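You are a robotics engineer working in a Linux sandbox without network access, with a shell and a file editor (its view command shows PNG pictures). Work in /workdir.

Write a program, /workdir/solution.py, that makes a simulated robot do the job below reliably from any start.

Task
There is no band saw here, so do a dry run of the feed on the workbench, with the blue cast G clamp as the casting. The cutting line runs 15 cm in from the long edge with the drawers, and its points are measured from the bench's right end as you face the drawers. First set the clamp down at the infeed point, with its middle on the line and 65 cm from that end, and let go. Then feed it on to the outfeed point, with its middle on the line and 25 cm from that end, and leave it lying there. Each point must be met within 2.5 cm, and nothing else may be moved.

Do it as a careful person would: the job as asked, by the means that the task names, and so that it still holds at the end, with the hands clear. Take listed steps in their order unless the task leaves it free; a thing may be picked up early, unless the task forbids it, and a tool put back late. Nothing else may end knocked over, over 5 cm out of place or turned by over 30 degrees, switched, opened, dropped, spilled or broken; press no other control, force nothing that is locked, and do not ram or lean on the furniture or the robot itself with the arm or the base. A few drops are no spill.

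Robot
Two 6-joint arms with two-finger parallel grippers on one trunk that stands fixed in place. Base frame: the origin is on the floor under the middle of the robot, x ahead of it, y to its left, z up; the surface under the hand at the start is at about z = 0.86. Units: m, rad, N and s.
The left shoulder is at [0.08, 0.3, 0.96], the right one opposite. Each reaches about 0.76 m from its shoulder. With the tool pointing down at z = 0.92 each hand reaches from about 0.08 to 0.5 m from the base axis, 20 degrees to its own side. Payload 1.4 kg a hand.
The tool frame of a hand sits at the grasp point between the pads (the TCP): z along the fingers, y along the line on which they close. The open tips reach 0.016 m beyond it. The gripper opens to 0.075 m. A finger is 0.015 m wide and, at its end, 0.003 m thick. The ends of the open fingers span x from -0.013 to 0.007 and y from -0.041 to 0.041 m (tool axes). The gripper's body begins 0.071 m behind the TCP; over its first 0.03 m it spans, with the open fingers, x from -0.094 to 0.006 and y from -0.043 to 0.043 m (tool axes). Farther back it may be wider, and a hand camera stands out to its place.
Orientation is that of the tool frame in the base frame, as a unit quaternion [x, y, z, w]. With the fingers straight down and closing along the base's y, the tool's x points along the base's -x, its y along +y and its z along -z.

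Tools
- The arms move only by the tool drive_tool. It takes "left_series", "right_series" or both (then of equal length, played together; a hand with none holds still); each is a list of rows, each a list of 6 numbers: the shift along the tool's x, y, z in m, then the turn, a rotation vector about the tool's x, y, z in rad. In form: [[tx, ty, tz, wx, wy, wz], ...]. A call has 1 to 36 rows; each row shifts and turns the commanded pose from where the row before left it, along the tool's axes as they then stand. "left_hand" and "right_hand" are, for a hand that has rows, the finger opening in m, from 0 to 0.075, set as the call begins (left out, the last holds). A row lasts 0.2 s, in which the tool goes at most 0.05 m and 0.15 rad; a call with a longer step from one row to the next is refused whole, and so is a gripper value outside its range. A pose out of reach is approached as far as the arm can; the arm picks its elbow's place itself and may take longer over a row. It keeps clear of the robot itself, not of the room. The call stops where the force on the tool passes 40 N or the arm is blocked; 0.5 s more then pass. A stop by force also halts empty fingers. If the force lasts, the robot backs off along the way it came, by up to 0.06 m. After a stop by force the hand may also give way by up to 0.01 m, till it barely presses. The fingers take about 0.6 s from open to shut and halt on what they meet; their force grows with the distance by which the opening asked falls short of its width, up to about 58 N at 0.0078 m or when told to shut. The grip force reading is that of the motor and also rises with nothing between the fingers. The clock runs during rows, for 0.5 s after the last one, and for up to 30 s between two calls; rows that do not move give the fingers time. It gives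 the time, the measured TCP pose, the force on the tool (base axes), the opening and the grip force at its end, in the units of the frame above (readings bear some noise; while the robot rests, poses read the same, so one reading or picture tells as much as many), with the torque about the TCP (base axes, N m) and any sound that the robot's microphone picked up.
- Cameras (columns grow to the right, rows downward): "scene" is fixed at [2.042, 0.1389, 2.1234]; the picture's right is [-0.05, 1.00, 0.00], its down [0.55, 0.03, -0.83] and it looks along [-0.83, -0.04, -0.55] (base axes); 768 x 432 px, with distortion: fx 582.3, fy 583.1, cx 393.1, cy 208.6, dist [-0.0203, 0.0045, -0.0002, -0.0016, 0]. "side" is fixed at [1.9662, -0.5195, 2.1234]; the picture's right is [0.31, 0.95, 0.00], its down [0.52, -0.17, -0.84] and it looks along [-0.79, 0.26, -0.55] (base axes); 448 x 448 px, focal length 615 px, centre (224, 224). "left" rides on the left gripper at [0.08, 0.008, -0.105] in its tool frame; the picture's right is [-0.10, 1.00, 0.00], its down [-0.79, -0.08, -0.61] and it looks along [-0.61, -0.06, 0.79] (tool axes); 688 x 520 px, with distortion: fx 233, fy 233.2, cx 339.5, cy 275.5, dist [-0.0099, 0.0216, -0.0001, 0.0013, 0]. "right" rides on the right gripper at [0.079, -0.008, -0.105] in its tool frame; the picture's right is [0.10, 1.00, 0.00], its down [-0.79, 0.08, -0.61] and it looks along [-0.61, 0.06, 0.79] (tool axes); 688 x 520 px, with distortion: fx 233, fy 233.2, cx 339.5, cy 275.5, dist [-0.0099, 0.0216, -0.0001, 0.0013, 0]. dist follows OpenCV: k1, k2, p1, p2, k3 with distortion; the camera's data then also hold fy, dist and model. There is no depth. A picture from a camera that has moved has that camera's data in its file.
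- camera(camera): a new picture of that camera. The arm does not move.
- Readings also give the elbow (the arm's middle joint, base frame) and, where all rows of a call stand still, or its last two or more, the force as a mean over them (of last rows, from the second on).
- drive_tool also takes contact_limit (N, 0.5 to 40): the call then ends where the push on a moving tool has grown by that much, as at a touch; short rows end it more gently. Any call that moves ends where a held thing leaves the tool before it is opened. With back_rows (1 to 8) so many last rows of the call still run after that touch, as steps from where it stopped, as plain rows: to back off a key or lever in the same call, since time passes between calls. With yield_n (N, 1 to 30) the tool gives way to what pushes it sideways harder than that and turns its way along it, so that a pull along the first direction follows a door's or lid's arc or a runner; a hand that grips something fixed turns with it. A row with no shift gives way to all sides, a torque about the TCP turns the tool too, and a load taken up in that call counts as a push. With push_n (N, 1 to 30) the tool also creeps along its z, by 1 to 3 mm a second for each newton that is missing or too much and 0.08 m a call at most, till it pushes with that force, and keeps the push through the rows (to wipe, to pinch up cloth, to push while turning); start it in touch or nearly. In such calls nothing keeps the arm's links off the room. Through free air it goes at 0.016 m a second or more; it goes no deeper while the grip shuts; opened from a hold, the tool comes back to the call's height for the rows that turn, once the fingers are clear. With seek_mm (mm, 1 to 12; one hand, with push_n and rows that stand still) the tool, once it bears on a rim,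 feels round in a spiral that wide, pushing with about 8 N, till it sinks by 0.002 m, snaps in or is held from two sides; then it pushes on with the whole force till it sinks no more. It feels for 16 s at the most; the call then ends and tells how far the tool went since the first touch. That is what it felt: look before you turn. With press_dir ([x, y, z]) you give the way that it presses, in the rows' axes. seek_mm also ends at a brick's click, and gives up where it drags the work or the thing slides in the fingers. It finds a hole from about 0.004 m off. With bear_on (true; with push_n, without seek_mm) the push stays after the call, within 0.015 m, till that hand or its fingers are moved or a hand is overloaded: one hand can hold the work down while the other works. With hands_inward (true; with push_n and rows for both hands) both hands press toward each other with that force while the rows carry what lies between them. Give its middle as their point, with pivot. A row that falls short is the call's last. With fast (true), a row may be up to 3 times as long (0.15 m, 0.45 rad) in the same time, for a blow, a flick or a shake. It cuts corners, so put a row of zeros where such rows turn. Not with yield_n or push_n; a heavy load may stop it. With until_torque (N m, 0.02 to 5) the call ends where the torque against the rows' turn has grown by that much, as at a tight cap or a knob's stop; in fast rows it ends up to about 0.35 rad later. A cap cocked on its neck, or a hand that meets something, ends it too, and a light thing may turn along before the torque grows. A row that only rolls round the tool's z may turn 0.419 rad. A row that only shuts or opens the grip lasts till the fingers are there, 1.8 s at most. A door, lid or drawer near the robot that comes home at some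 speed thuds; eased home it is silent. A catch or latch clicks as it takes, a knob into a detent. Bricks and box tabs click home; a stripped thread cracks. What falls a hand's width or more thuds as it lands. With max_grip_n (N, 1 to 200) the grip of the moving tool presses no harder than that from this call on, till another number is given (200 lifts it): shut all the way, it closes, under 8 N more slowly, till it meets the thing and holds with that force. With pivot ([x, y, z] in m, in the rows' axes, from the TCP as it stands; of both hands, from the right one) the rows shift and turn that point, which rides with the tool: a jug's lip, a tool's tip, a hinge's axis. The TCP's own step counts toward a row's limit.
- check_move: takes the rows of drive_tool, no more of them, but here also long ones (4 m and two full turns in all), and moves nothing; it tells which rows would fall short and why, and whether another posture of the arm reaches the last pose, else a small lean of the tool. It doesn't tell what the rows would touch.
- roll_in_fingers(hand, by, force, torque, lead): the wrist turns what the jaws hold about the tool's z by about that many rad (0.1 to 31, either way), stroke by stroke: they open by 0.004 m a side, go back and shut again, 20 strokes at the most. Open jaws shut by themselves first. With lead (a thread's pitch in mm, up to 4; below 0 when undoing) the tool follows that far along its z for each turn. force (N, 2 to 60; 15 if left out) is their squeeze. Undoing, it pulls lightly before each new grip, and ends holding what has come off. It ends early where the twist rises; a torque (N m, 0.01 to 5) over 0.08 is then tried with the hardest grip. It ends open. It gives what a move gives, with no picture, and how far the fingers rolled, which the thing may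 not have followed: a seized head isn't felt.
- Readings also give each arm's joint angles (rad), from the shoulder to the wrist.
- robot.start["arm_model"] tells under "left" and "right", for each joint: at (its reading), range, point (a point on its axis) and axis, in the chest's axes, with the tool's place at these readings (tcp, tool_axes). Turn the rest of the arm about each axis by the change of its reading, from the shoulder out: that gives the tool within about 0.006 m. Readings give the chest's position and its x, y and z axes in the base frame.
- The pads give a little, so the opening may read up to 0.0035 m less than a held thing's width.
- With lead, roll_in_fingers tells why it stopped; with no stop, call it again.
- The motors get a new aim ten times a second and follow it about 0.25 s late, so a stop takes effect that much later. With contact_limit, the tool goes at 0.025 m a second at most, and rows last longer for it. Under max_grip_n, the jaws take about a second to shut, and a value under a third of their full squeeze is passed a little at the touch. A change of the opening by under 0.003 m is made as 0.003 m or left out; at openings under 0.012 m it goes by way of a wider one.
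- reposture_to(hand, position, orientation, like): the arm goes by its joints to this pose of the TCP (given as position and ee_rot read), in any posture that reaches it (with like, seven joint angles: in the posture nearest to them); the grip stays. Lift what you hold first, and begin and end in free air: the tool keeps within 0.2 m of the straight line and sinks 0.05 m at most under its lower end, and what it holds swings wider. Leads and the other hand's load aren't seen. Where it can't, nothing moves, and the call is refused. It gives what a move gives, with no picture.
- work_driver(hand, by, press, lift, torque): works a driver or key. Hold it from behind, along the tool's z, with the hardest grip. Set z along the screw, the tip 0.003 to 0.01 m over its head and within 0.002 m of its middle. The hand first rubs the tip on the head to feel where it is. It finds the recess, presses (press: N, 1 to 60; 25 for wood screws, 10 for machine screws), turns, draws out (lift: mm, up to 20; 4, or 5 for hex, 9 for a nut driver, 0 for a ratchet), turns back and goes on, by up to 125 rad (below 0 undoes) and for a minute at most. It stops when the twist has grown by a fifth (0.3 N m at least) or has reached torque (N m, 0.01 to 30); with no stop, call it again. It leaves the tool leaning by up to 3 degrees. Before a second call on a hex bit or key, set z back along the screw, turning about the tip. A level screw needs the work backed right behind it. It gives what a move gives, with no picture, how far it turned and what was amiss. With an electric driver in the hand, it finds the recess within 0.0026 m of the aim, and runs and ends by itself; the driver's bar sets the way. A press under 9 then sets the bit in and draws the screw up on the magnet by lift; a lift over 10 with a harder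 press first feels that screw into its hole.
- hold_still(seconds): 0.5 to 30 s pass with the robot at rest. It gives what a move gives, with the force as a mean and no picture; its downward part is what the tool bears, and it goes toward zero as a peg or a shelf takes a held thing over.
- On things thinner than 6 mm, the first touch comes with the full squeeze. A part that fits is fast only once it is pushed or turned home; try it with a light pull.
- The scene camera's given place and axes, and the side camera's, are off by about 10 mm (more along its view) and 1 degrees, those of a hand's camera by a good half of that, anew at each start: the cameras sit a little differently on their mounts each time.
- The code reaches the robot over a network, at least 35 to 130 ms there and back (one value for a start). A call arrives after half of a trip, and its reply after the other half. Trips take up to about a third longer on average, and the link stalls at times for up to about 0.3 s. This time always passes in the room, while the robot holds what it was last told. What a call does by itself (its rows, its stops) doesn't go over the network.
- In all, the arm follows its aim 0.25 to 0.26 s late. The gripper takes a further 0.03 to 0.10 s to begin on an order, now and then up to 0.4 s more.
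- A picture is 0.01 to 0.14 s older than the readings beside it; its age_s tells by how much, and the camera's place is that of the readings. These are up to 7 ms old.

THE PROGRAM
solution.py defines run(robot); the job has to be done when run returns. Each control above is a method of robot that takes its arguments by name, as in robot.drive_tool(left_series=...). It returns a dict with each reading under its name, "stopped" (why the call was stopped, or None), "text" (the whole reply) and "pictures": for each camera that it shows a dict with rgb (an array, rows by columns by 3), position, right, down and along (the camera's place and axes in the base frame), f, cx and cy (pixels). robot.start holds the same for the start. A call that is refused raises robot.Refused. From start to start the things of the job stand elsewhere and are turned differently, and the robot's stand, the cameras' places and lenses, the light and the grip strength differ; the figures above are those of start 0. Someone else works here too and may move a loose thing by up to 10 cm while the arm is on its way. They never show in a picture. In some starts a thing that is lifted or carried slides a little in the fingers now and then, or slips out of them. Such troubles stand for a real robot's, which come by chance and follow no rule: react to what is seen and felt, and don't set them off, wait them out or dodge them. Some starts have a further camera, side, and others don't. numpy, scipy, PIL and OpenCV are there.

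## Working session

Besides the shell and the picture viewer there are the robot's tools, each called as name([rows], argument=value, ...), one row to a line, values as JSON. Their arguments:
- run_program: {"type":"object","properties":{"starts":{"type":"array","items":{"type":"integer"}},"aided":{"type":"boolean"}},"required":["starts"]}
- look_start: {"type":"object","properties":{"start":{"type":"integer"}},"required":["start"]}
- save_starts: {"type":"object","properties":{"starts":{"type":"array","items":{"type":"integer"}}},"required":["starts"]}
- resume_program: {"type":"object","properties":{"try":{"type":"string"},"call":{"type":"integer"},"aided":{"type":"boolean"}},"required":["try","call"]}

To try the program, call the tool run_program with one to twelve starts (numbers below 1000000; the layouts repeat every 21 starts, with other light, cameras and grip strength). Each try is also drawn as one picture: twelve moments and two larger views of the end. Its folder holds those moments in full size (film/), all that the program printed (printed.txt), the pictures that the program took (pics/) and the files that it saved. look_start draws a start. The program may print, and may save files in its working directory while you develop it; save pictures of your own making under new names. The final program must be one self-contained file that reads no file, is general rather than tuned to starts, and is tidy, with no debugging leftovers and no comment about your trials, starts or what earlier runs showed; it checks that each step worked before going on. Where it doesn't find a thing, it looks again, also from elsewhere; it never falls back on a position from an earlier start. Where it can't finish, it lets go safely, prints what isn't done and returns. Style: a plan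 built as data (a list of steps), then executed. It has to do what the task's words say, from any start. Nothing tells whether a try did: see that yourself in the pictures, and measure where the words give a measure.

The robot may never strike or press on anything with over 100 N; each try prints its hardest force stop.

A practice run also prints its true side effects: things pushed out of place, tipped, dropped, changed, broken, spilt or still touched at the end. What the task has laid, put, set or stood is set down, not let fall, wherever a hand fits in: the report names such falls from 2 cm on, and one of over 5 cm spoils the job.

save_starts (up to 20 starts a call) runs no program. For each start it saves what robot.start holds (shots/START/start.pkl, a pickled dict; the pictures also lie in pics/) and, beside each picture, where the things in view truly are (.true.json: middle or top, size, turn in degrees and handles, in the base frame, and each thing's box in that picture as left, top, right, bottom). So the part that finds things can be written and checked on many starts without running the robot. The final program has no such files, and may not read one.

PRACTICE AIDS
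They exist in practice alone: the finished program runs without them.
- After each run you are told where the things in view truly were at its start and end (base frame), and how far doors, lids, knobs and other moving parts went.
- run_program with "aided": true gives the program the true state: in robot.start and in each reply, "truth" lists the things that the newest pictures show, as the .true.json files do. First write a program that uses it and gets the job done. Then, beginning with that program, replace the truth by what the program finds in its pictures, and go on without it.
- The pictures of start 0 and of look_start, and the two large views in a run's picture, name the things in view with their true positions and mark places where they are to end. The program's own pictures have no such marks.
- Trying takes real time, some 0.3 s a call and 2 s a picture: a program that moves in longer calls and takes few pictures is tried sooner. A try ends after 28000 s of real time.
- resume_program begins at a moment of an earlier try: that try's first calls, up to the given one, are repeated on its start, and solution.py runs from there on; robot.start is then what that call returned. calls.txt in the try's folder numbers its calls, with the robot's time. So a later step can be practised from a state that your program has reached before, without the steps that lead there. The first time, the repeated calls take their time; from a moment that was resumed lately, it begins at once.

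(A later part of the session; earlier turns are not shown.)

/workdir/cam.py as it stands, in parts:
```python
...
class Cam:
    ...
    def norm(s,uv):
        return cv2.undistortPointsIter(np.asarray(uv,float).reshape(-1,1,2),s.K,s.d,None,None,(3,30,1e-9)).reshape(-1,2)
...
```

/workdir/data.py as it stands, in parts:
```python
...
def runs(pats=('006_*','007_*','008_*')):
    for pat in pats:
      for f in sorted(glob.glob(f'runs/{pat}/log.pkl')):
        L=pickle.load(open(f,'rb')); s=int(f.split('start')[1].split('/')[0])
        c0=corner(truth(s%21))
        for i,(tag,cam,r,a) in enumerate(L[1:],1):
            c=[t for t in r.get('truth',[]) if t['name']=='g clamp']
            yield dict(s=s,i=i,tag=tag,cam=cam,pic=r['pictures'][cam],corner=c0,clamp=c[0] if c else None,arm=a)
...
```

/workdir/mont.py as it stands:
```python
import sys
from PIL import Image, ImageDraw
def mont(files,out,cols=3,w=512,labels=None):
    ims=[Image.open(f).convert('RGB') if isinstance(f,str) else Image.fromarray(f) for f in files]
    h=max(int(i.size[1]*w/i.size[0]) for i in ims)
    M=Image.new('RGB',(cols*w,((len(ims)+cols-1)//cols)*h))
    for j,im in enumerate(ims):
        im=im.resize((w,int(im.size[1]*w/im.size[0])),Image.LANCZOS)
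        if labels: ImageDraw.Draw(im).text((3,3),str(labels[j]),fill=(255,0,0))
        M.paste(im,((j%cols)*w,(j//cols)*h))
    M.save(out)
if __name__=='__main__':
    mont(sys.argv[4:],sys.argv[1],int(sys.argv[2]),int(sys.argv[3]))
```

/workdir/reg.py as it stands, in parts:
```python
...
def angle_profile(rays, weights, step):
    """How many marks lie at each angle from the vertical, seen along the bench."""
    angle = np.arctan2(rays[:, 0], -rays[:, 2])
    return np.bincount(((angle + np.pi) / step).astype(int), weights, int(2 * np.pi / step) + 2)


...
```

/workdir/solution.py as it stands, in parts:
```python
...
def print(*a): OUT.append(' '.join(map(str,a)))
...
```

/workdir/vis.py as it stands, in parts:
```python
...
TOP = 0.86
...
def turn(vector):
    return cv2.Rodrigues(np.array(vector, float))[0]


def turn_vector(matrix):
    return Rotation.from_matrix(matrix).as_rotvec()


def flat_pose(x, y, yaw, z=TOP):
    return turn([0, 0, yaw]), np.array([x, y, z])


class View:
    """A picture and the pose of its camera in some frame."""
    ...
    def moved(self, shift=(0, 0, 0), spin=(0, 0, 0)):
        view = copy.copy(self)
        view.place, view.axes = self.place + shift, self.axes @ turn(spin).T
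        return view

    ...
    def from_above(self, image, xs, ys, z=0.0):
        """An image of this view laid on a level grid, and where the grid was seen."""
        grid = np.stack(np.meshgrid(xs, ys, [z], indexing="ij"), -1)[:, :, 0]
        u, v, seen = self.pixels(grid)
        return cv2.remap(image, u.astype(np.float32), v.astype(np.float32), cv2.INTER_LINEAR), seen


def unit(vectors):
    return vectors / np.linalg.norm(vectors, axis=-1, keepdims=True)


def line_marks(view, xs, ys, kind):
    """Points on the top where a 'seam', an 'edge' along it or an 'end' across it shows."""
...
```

View /workdir/a.png

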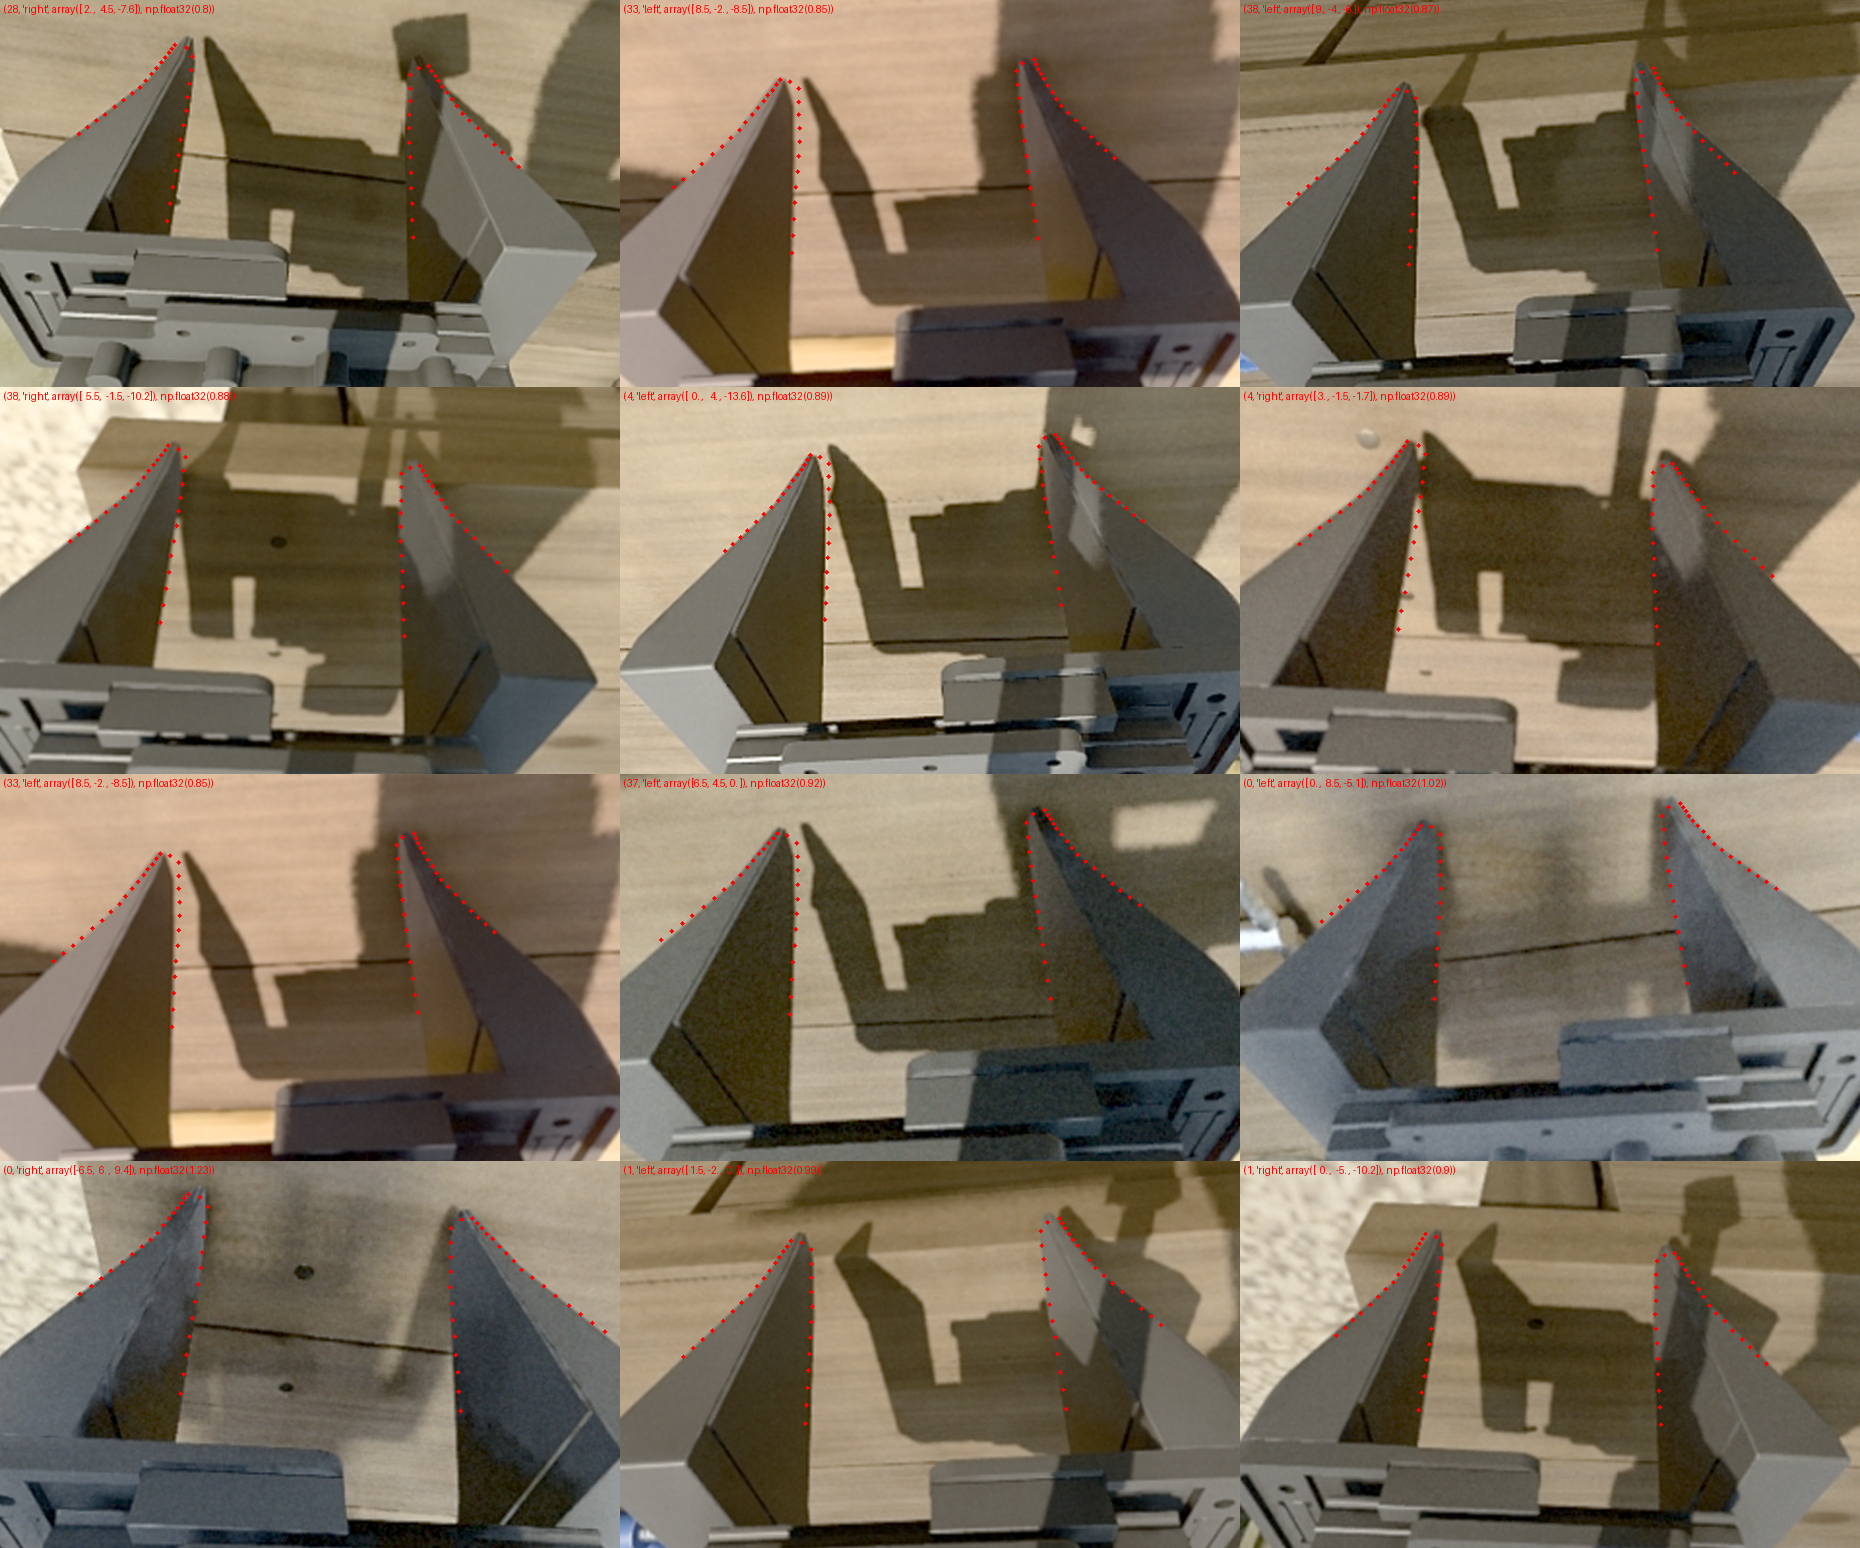

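```bash
cd /workdir; cat > clamp.py <<'EOF'
from vis import *

SHAPE=dict(spine=0.039,boss_u=0.037,anvil_u=-0.086,radius=0.026,axis=-0.024,anvil_end=-0.022,wide=0.0105,thick=0.004,rib=0.002,high=0.009,
  boss_r=0.012,boss0=0.026,boss1=0.050,anv_r=0.010,anv0=-0.083,anv1=-0.072)
def clamp_pieces(spine,boss_u,anvil_u,radius,axis,anvil_end,wide,thick,rib,high,boss_r,boss0,boss1,anv_r,anv0,anv1):
    """The blue parts of the clamp as rows of cross sections, about its middle, with the screw along y."""
    bend = np.linspace(0, np.pi / 2, 7)
    arc = np.c_[np.sin(bend), np.cos(bend)]
    normals = np.r_[[arc[0]] * 5, arc, [arc[-1]] * 9, arc[::-1] * (1, -1), [-arc[0]] * 5]
    near, far = np.array([spine - radius, boss_u - radius]), np.array([spine - radius, anvil_u + radius])
    path = radius * normals + np.r_[np.linspace((axis, near[1]), near, 6), [near] * 5, np.linspace(near, far, 11),
                                    [far] * 5, np.linspace(far, (anvil_end, far[1]), 6)]
    section = [(a * w, b * h) for w, h in ((wide, thick), (rib, high)) for a in (-1, 1) for b in (-1, 1)]
    pieces = [np.array([[(*(p + w * n), h) for w, h in section] for p, n in zip(path, normals)])]
    circle = np.arange(16) * np.pi / 8
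    for size, ends in ((boss_r, (boss0, boss1)), (anv_r, (anv0, anv1))):
        pieces.append(np.array([[(axis + size * np.cos(t), y, size * np.sin(t)) for t in circle] for y in np.linspace(*ends, 3)]))
    return pieces
M={'pieces':clamp_pieces(**SHAPE)}
LYING=0.0135

def silhouette(project, shape):
    mask = np.zeros(shape, np.uint8)
    for piece in M['pieces']:
        pixels = np.round(16 * project(piece)).astype(np.int32)
        for pair in zip(pixels, pixels[1:]):
            cv2.fillConvexPoly(mask, cv2.convexHull(np.concatenate(pair)), 1, shift=4)
    return mask

def paint(view, near):
    """+1 where the picture shows blue paint, -1 where it shows wood, 0 elsewhere. The wood round a point sets the white balance."""
    red, _, blue = cv2.split(cv2.GaussianBlur(view.rgb.astype(np.float32), (0, 0), 0.8))
    span = np.linspace(-0.15, 0.15, 40)
    ratio, seen = view.from_above((blue + 5) / (red + 5), near[0] + span, near[1] + span, near[2])
    blue *= 0.66 / np.percentile(ratio[seen], 25) if seen.any() else 1
    tint = (blue - red) / (blue + red + 40)
    return (tint > 0.2).astype(np.float32) - (tint < -0.05)

def search_clamp(view, classes, near, reach):
    cell = 0.003
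    span = np.arange(-reach - 0.11, reach + 0.11, cell)
    above, seen = view.from_above(classes, near[0] + span, near[1] + span, near[2] + LYING)
    above *= seen
    best = -np.inf, None
    for yaw in np.radians(np.arange(-180, 180, 6)):
        rotation = turn([0, 0, yaw])
        shape = silhouette(lambda points: (points @ rotation.T)[..., 1::-1] / cell + 36, (73, 73))
        halo = cv2.dilate(shape, np.ones((11, 11))) - cv2.dilate(shape, np.ones((3, 3)))
        score = cv2.matchTemplate(above, (shape / shape.sum() - 0.5 * halo / halo.sum()).astype(np.float32), cv2.TM_CCORR)
        i, j = np.unravel_index(score.argmax(), score.shape)
        if score[i, j] > best[0]:
            best = score[i, j], (rotation, near + (span[i + 36], span[j + 36], LYING))
    M['coarse']=best[0]
    return best[1]

def field_of(classes):
    inside, outside = (cv2.distanceTransform((classes == c).astype(np.uint8), cv2.DIST_L2, 5) for c in (1, -1))
    return cv2.GaussianBlur(outside - inside, (0, 0), 1)

def rim_of(view, rotation, middle):
    points = np.concatenate([piece.reshape(-1, 3) for piece in M['pieces']])
    local = view.inside(rotation, middle)
    mask = silhouette(lambda p: np.stack(local.pixels(p)[:2], -1), view.rgb.shape[:2])
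    u, v, seen = local.pixels(points)
    depth = cv2.distanceTransform(mask, cv2.DIST_L2, 3)
    return seen & (ndimage.map_coordinates(depth, [v, u], order=1) < 1.3), mask

def fit_clamp(view, classes, pose, doubt):
    field = field_of(classes)
    points = np.concatenate([piece.reshape(-1, 3) for piece in M['pieces']])
    def posed(change):
        return turn(change[3:]) @ pose[0], pose[1] + change[:3]
    def misses(change, rim):
        local = view.inside(*posed(change))
        u, v, _ = local.pixels(rim)
        blur = 1 + 0.0007 * view.lens[0, 0] / np.linalg.norm(rim - local.place, axis=1)
        return ndimage.map_coordinates(field, [v, u], order=1, mode="nearest") / blur
    change = np.zeros(6)
    for _ in range(4):
        on, mask = rim_of(view, *posed(change)); rim = points[on]
        fit = least_squares(lambda c: np.r_[c / doubt, 0.6*np.arcsinh(misses(c, rim))], change, x_scale=[0.001]*3+[0.01]*3, max_nfev=15)
        change = fit.x
    on, mask = rim_of(view, *posed(change))
    M['rim']=points[on]; M['on']=on; M['miss']=misses(change,points[on]); M['mask']=mask; M['sd']=np.sqrt(np.diag(np.linalg.inv(fit.jac.T@fit.jac)))
    M['blue']=(classes[mask>0]==1).mean() if mask.any() else 0; M['wood']=(classes[mask>0]==-1).mean() if mask.any() else 1
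    return posed(change)

FINGER_EDGES = ([(0.003, 0.005, 0.017), (0.0056, 0.0055, 0.002), (0.0076, 0.007, -0.014), (0.0126, 0.013, -0.042)],
                [(-0.003, 0, 0.016), (-0.014, 0, 0.004), (-0.024, 0, -0.014), (-0.034, 0, -0.032)])

def mount_error(view, opening):
    """How far a hand's camera sits from its given place, judged by the outline of the open fingers (tool frame)."""
    light = np.log(cv2.GaussianBlur(view.rgb.astype(np.float32), (0, 0), 0.7) + 10)
    points, outward = [], []
    for side in (-1, 1):
        for edge, way in zip(FINGER_EDGES, (side, -side)):
            for ends in zip(edge, edge[1:]):
                points += list((np.linspace(*ends, 5, endpoint=False) + (0, opening / 2, 0)) * (1, side, 1))
                outward += [(0, 0.0008 * way, 0)] * 5

    def colours(points):
        u, v, _ = view.pixels(points)
        return np.moveaxis(cv2.remap(light, u.astype(np.float32), v.astype(np.float32), cv2.INTER_LINEAR), -1, 0)

    best = np.zeros(3)
    for span in (np.linspace(-0.012, 0.012, 13), np.linspace(-0.002, 0.002, 9)):
        shifts = best + np.stack(np.meshgrid(span, span, 1.7 * span), -1).reshape(-1, 3) @ view.axes
        outline = np.array(points) - shifts[:, None]
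        red, green, blue = colours(outline + outward) - colours(outline - outward)
        contrast = np.tanh((red - blue) / 0.25) + np.tanh(np.maximum(green, -0.3 * green) / 0.4)
        best = shifts[contrast.mean(1).argmax()]
    return best
EOF
cat > t7.py <<'EOF'
from clamp import *; import data,sys,time,pickle,glob,os
from mont import mont
np.set_printoptions(suppress=True,linewidth=200)
def tool(a,c): return Rotation.from_quat(a[c+'_ee_rot']).as_matrix(),np.array(a[c+'_position'])
MO={}
for f in glob.glob('runs/00[678]*/log.pkl'):
    st=pickle.load(open(f,'rb'))[0][2]; s=int(f.split('start')[1].split('/')[0])
    for c in('left','right'): MO[s,c]=mount_error(View(st['pictures'][c]).inside(*tool(st,c)),st[c+'_grip_width'])
def handview(d,cal=True):
    R,p=tool(d['arm'],d['cam']); return View(d['pic']).moved(R@MO[d['s'],d['cam']]*cal)
def overlay(v,cl,pose):
    o=(255*(v.rgb/255)**0.7).astype(np.uint8); o[cl==0]=o[cl==0]//2+np.array([0,70,0],np.uint8)
    u,w,_=v.inside(*pose).pixels(M['rim']); o=cv2.resize(o,None,fx=2,fy=2)
    for p in zip(u,w): cv2.circle(o,(int(p[0]*2+1),int(p[1]*2+1)),2,(255,0,0),-1)
    return o[:760,240:1140]
if __name__=='__main__':
  ims=[];lab=[]
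  for d in data.runs(sys.argv[2].split(',')):
    if d['tag'] not in sys.argv[1].split(',') or not d['clamp']: continue
    t=time.time(); v=handview(d); c=np.array(d['clamp']['centre']); near=np.r_[d['arm'][d['cam']+'_position'][:2],TOP]
    cl=paint(v,near); p0=search_clamp(v,cl,near,0.15); p=fit_clamp(v,cl,p0,np.r_[0.02,0.02,0.008,0.06,0.06,0.2])
    e=np.degrees(turn_vector(p[0]@turn([0,0,np.radians(d['clamp']['yaw']+90)]).T))
    print(d['s'],d['cam'][0],d['tag'],((p0[1]-c)*1000).round(0),((p[1]-c)*1000).round(0),e.round(1),(M['sd'][:3]*1000).round(1),'c %.2f blue %.2f wood %.3f rms %.2f n %d t %.1f'%(M['coarse'],M['blue'],M['wood'],M['miss'].std(),len(M['miss']),time.time()-t))
    ims.append(overlay(v,cl,p));lab.append((d['s'],d['cam'],d['tag']))
  mont(ims[:20],'a.png',4,470,lab)
EOF
python3 t7.py hover,down '008_start63,008_start74,008_start81'
```

```text
63 l hover [-4. -7.  0.] [-3. -6.  1.] [-3.3  3.3  1.7] [0.8 1.1 2.4] c 1.13 blue 0.84 wood 0.034 rms 0.78 n 96 t 0.1
63 l down [-4. -3.  0.] [-2. -4. -1.] [-3.8  3.9  2.8] [0.6 1.  1.5] c 0.92 blue 0.76 wood 0.018 rms 0.58 n 95 t 0.1
63 l hover [-2. -4.  0.] [ 1. -3. -0.] [-1.9  4.   1.2] [0.8 1.4 2.4] c 1.19 blue 0.87 wood 0.044 rms 0.79 n 89 t 0.1
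63 l down [-2.  1.  0.] [ 0. -1. -1.] [-2.4  3.8  1.7] [0.7 1.3 1.6] c 1.01 blue 0.83 wood 0.017 rms 0.52 n 100 t 0.1
63 r hover [ -6. -11.   0.] [-0. -9. -6.] [ 2.4  5.2 -0.3] [0.8 0.4 1.5] c 1.16 blue 0.95 wood 0.014 rms 0.98 n 90 t 0.1
63 r down [ -0. -12.   0.] [  4. -10.  -6.] [ 2.7  6.  -0.5] [0.8 0.5 1.3] c 1.00 blue 0.95 wood 0.008 rms 0.70 n 87 t 0.1
74 l hover [ 26. -40.   0.] [ 21. -27.   3.] [ 6.8 -4.7  3.7] [1.7 2.6 2.1] c 1.06 blue 0.80 wood 0.074 rms 1.61 n 93 t 0.1
74 l down [ 41. -53.   0.] [ 33. -42.   7.] [-0.1 -0.3 24.8] [2.5 3.5 1.6] c 0.86 blue 0.84 wood 0.022 rms 3.44 n 93 t 0.1
74 l hover [ 13. -13.   0.] [ 13. -13.   2.] [-1.9  1.3 -7.2] [1.4 1.5 2.6] c 1.19 blue 0.83 wood 0.003 rms 0.40 n 93 t 0.1
74 l down [ 14. -17.   0.] [  9. -12.   4.] [-1.9  0.9 -7.2] [1.2 1.5 1.5] c 0.93 blue 0.78 wood 0.002 rms 0.35 n 94 t 0.1
74 r hover [-6. -4.  0.] [-2. -1. -4.] [ 0.7  3.9 -4.4] [0.9 0.7 1.8] c 1.01 blue 0.92 wood 0.010 rms 0.84 n 81 t 0.1
74 r down [-4.  1.  0.] [ 0.  1. -2.] [ 0.5  4.5 -4.6] [0.8 0.8 1.3] c 0.99 blue 0.92 wood 0.007 rms 0.64 n 87 t 0.1
81 r hover [5. 7. 0.] [ 4.  3. -1.] [ 3.8  3.2 -0.7] [1.  1.2 1.7] c 0.93 blue 0.86 wood 0.005 rms 0.64 n 78 t 0.1
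81 r down [4. 1. 0.] [3. 1. 1.] [ 2.9  2.5 -1. ] [0.9 1.  1.1] c 0.98 blue 0.88 wood 0.008 rms 0.66 n 88 t 0.1
81 l hover [-1. -1.  0.] [ 0. -4. -3.] [-0.7  3.3 -0.9] [1.2 3.1 3.1] c 0.84 blue 0.69 wood 0.048 rms 0.81 n 101 t 0.1
81 l hover [ 2. -5.  0.] [ 3. -6. -4.] [-0.   4.5 -2.6] [0.9 1.5 2.7] c 1.09 blue 0.83 wood 0.006 rms 0.71 n 93 t 0.1
81 l down [ 1. -6.  0.] [ 3. -7. -3.] [ 0.1  5.2 -2.5] [0.7 1.5 1.8] c 0.82 blue 0.79 wood 0.005 rms 0.45 n 95 t 0.1
81 r hover [0. 3. 0.] [ 1.  3. -1.] [ 3.9  3.8 -1.6] [0.8 0.4 1.6] c 1.07 blue 0.83 wood 0.009 rms 0.87 n 94 t 0.1
81 r down [-3.  3.  0.] [0. 2. 1.] [ 3.9  4.1 -1. ] [0.7 0.5 1.1] c 0.95 blue 0.85 wood 0.004 rms 0.69 n 90 t 0.1
```

View /workdir/a.png

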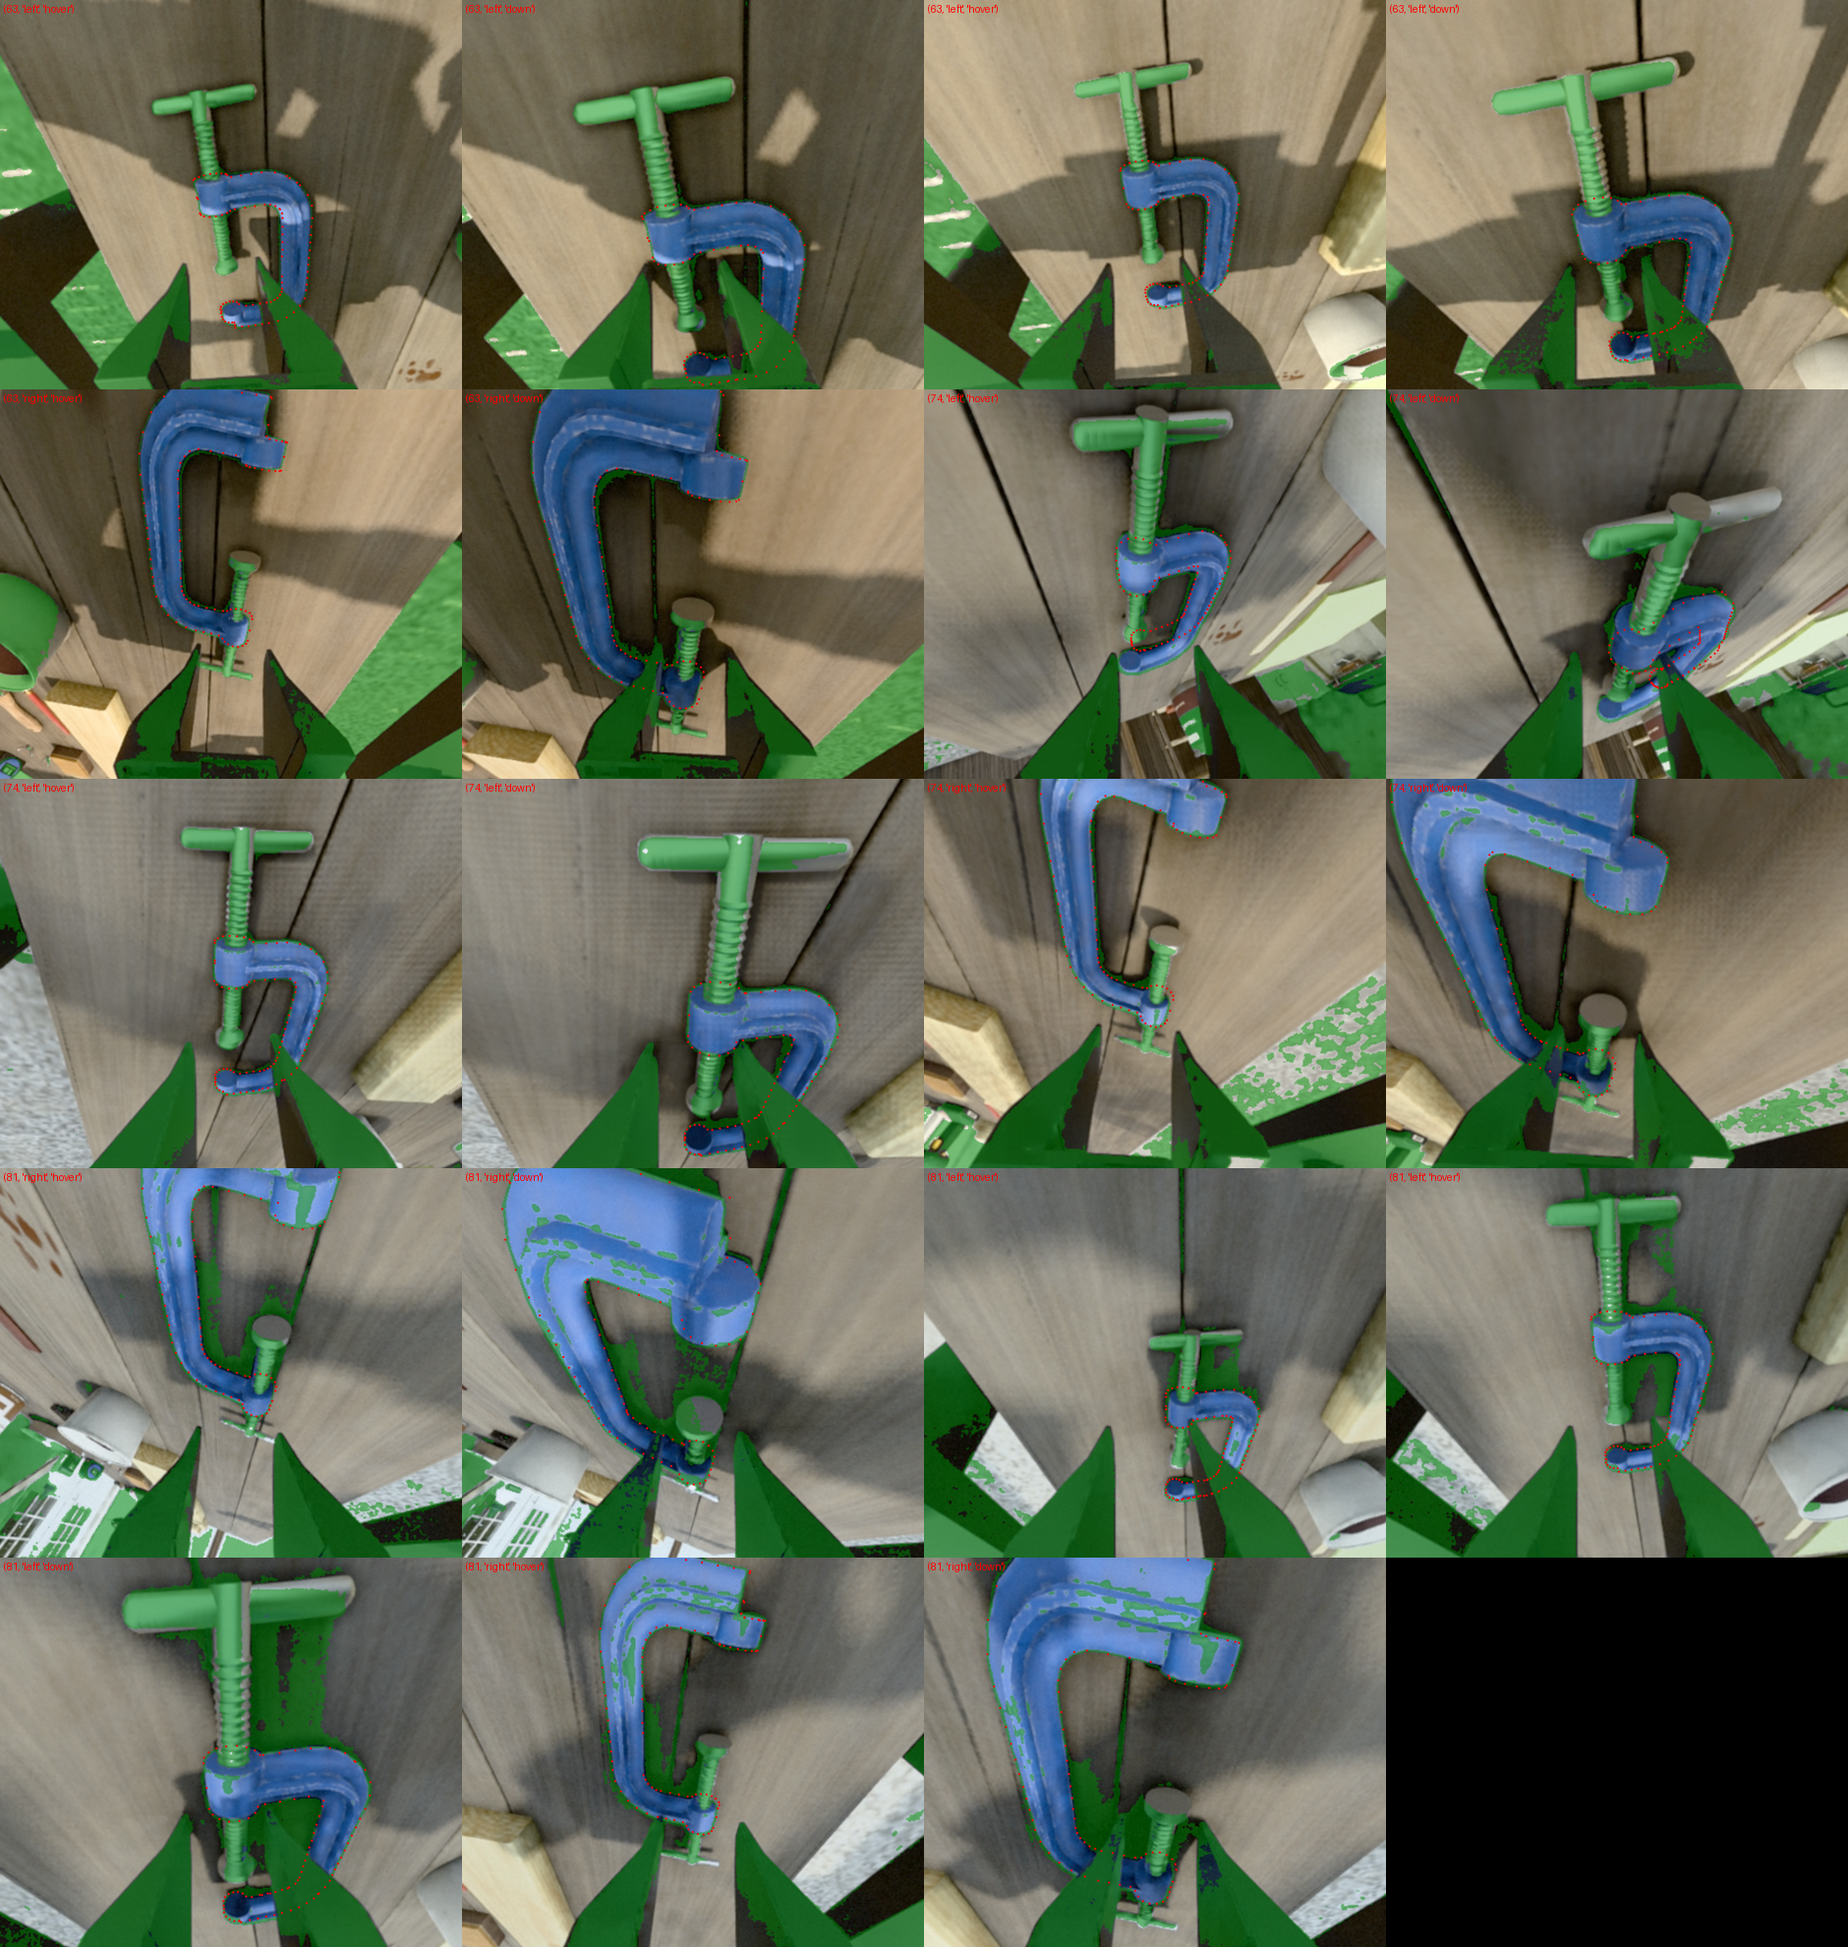

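```bash
cd /workdir; cat > t8.py <<'EOF'
from t7 import *
import clamp
from scipy.sparse import lil_matrix
def hidden(d):
    R,p=tool(d['arm'],d['cam']); v=handview(d).inside(R,p); w=d['arm'][d['cam']+'_grip_width']
    m=np.zeros(v.rgb.shape[:2],np.uint8)
    f=np.array([*FINGER_EDGES[0],*FINGER_EDGES[1],(0.018,0.022,-0.065),(-0.045,0,-0.065)])+(0,w/2,0)
    for P in (f,f*(1,-1,1),np.array([(x,y,z) for x in(-0.02,0.03) for y in(-0.055,0.055) for z in(-0.058,-0.12)])):
        cv2.fillConvexPoly(m,cv2.convexHull(np.stack(v.pixels(P)[:2],-1).astype(np.int32)),1)
    return cv2.dilate(m,np.ones((5,5)))>0
if __name__=='__main__':
  D=[];ims=[]
  for d in data.runs():
    if d['tag'] not in('hover','low','after') or not d['clamp'] or d['cam'] not in('left','right'): continue
    if d['cam']=='left' and d['i']%3: continue
    v=handview(d); near=np.r_[d['arm'][d['cam']+'_position'][:2],TOP]
    cl=paint(v,near); h=hidden(d); cl[h]=0
    p=fit_clamp(v,cl,search_clamp(v,cl,near,0.15),np.r_[0.02,0.02,0.008,0.06,0.06,0.2])
    if M['miss'].std()<1.1: D.append([v,field_of(cl),p,M['on']])
    if len(ims)<8 and d['i']%2: o=v.rgb.copy(); o[cv2.morphologyEx(h.astype(np.uint8),cv2.MORPH_GRADIENT,np.ones((3,3)))>0]=(255,0,0); ims.append(o)
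  mont(ims,'a.png',4,470); print(len(D))
  keys=list(SHAPE); s0=np.array([SHAPE[k] for k in keys]); s=s0.copy(); n=len(s)
  for it in range(5):
    def res(x):
        S=dict(zip(keys,x[:n])); P=np.concatenate([q.reshape(-1,3) for q in clamp_pieces(**S)]); out=[]
        for (v,f,p,on),c in zip(D,x[n:].reshape(-1,6)):
            L=v.inside(turn(c[3:])@p[0],p[1]+c[:3]); u,w,_=L.pixels(P[on])
            out.append(np.arcsinh(ndimage.map_coordinates(f,[w,u],order=1,mode='nearest')/(1+0.0007*233/np.linalg.norm(P[on]-L.place,axis=1))))
        return np.concatenate(out+[(x[:n]-s0)/0.002,[(S['spine']+S['wide']-0.0495)/5e-5,(S['anvil_u']-S['wide']+0.097)/5e-5,(S['boss_u']-0.0375)/1e-4]])
    x=np.r_[s,np.zeros(6*len(D))]; r=res(x); J=lil_matrix((len(r),len(x))); J[:,:n]=1; k=0
    for i,d in enumerate(D): J[k:k+d[3].sum(),n+6*i:n+6*i+6]=1; k+=d[3].sum()
    fit=least_squares(res,x,jac_sparsity=J,x_scale=np.r_[[0.001]*n,[0.001,0.001,0.001,0.01,0.01,0.01]*len(D)],max_nfev=15)
    s=fit.x[:n]; M['pieces']=clamp_pieces(**dict(zip(keys,s)))
    for d,c in zip(D,fit.x[n:].reshape(-1,6)): d[2]=(turn(c[3:])@d[2][0],d[2][1]+c[:3]); d[3]=rim_of(d[0],*d[2])[0]
    print(r.std().round(3),fit.fun.std().round(3),{k:round(float(a),4) for k,a in zip(keys,s)})
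EOF
time python3 t8.py
```

```text
39
0.538 0.279 {'spine': 0.0385, 'boss_u': 0.0375, 'anvil_u': -0.086, 'radius': 0.0282, 'axis': -0.0219, 'anvil_end': -0.02, 'wide': 0.011, 'thick': 0.0047, 'rib': 0.0006, 'high': 0.0121, 'boss_r': 0.0124, 'boss0': 0.0267, 'boss1': 0.0496, 'anv_r': 0.0114, 'anv0': -0.0833, 'anv1': -0.0731}
0.259 0.25 {'spine': 0.0385, 'boss_u': 0.0375, 'anvil_u': -0.086, 'radius': 0.0281, 'axis': -0.0218, 'anvil_end': -0.0197, 'wide': 0.011, 'thick': 0.0045, 'rib': 0.0002, 'high': 0.0128, 'boss_r': 0.0125, 'boss0': 0.0272, 'boss1': 0.0494, 'anv_r': 0.0114, 'anv0': -0.0832, 'anv1': -0.0731}
0.245 0.241 {'spine': 0.0385, 'boss_u': 0.0375, 'anvil_u': -0.086, 'radius': 0.028, 'axis': -0.0216, 'anvil_end': -0.0195, 'wide': 0.011, 'thick': 0.0045, 'rib': 0.0001, 'high': 0.0131, 'boss_r': 0.0125, 'boss0': 0.0272, 'boss1': 0.0493, 'anv_r': 0.0113, 'anv0': -0.0832, 'anv1': -0.0732}
0.241 0.24 {'spine': 0.0384, 'boss_u': 0.0375, 'anvil_u': -0.0859, 'radius': 0.028, 'axis': -0.0216, 'anvil_end': -0.0194, 'wide': 0.0111, 'thick': 0.0044, 'rib': 0.0001, 'high': 0.0132, 'boss_r': 0.0125, 'boss0': 0.0273, 'boss1': 0.0493, 'anv_r': 0.0113, 'anv0': -0.0832, 'anv1': -0.0732}
0.244 0.243 {'spine': 0.0384, 'boss_u': 0.0375, 'anvil_u': -0.0859, 'radius': 0.028, 'axis': -0.0216, 'anvil_end': -0.0193, 'wide': 0.0111, 'thick': 0.0044, 'rib': 0.0, 'high': 0.0133, 'boss_r': 0.0125, 'boss0': 0.0272, 'boss1': 0.0493, 'anv_r': 0.0113, 'anv0': -0.0832, 'anv1': -0.0732}
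real	0m12.113s
user	0m11.796s
sys	0m0.500s
```

View /workdir/a.png

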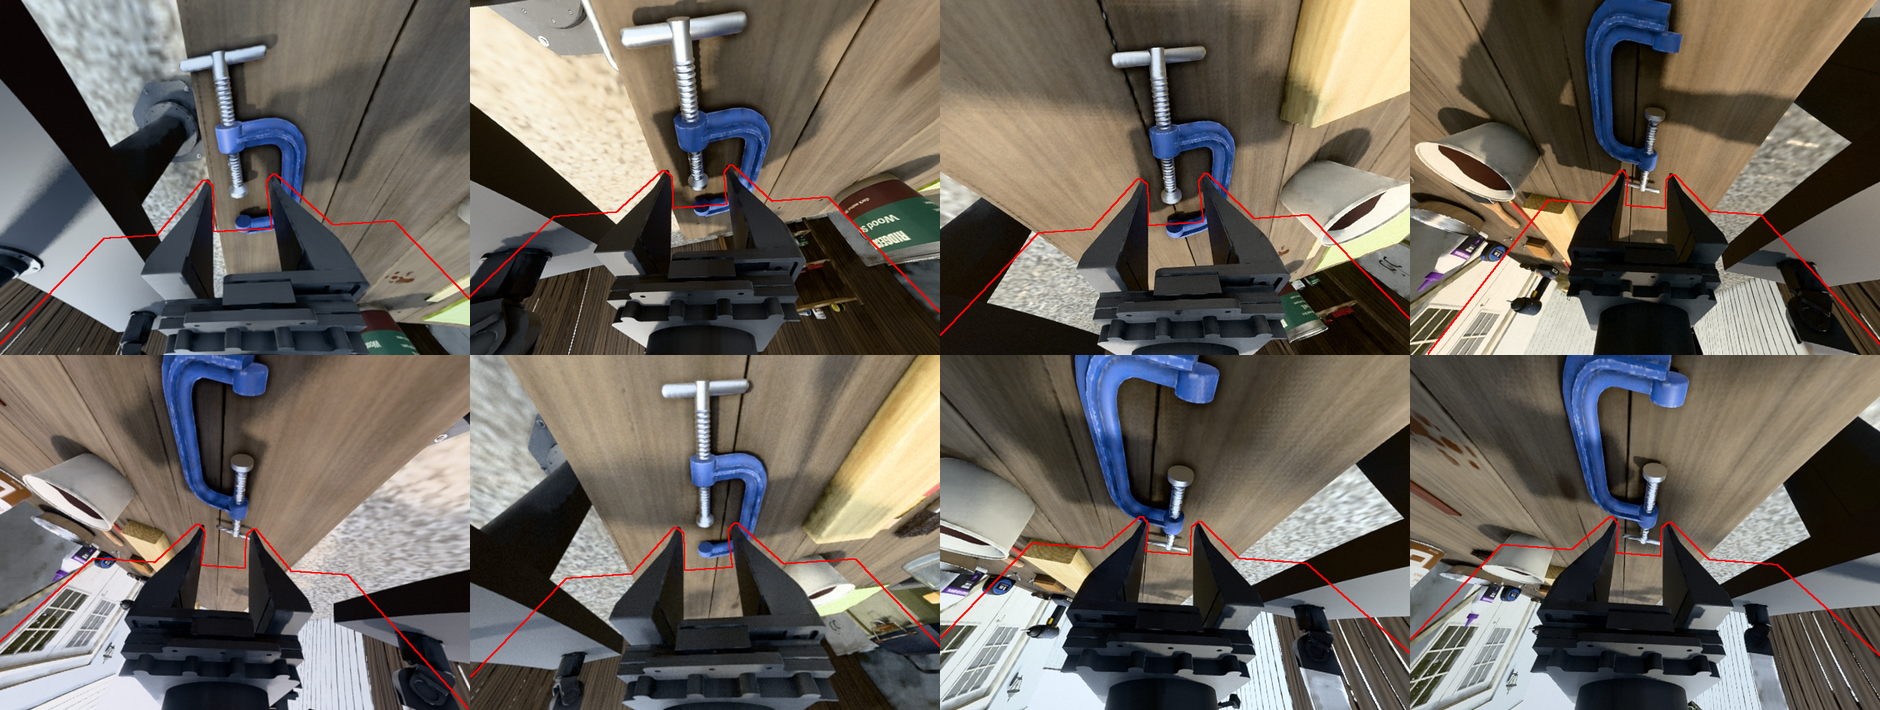

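```bash
cd /workdir; cat > t9.py <<'EOF'
from reg import *; import data
from mont import mont
d=[d for d in data.runs(['008_start63']) if d['tag']=='E'][0]
v=View(d['pic']).inside(*flat_pose(*d['corner'],0))
xs, ys = np.arange(-0.124, 0.8, 0.002), np.arange(-0.124, 0.9, 0.002)
m=[line_marks(v,xs,ys,k) for k in('seam','edge')]
rays=unit(np.concatenate([a[0] for a in m])-v.place); w=np.concatenate([a[1] for a in m]); step=1/233
off=np.linspace(-0.15,0.15,61); ims=[]
def s1(spin,width):
    p=angle_profile(rays@turn(spin).T,w,width/2); return np.sum((ndimage.gaussian_filter1d(p,1)-ndimage.uniform_filter1d(p,15))**2)
def s2(spin,width):
    p=angle_profile(rays@turn(spin).T,w,width/2); q=ndimage.gaussian_filter1d(p,1)-ndimage.uniform_filter1d(p,15)
    return np.sum(np.sqrt(np.sort(q*(q==ndimage.maximum_filter1d(q,21)))[-4:]))
for f in(s1,s2):
  for wd in(3,1):
    S=np.array([[f((a,0,b),wd*step) for b in off] for a in off]); i,j=np.unravel_index(S.argmax(),S.shape); print(np.degrees([off[i],off[j]]))
    ims.append(cv2.applyColorMap((255*(S-S.min())/np.ptp(S)).astype(np.uint8),cv2.COLORMAP_JET)[...,::-1].copy())
mont(ims,'a.png',4,300)
EOF
python3 t9.py
```

```text
[7.16197244 3.72422567]
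[0.85943669 1.14591559]
[0.2864789  0.85943669]
[0.5729578  1.14591559]
```

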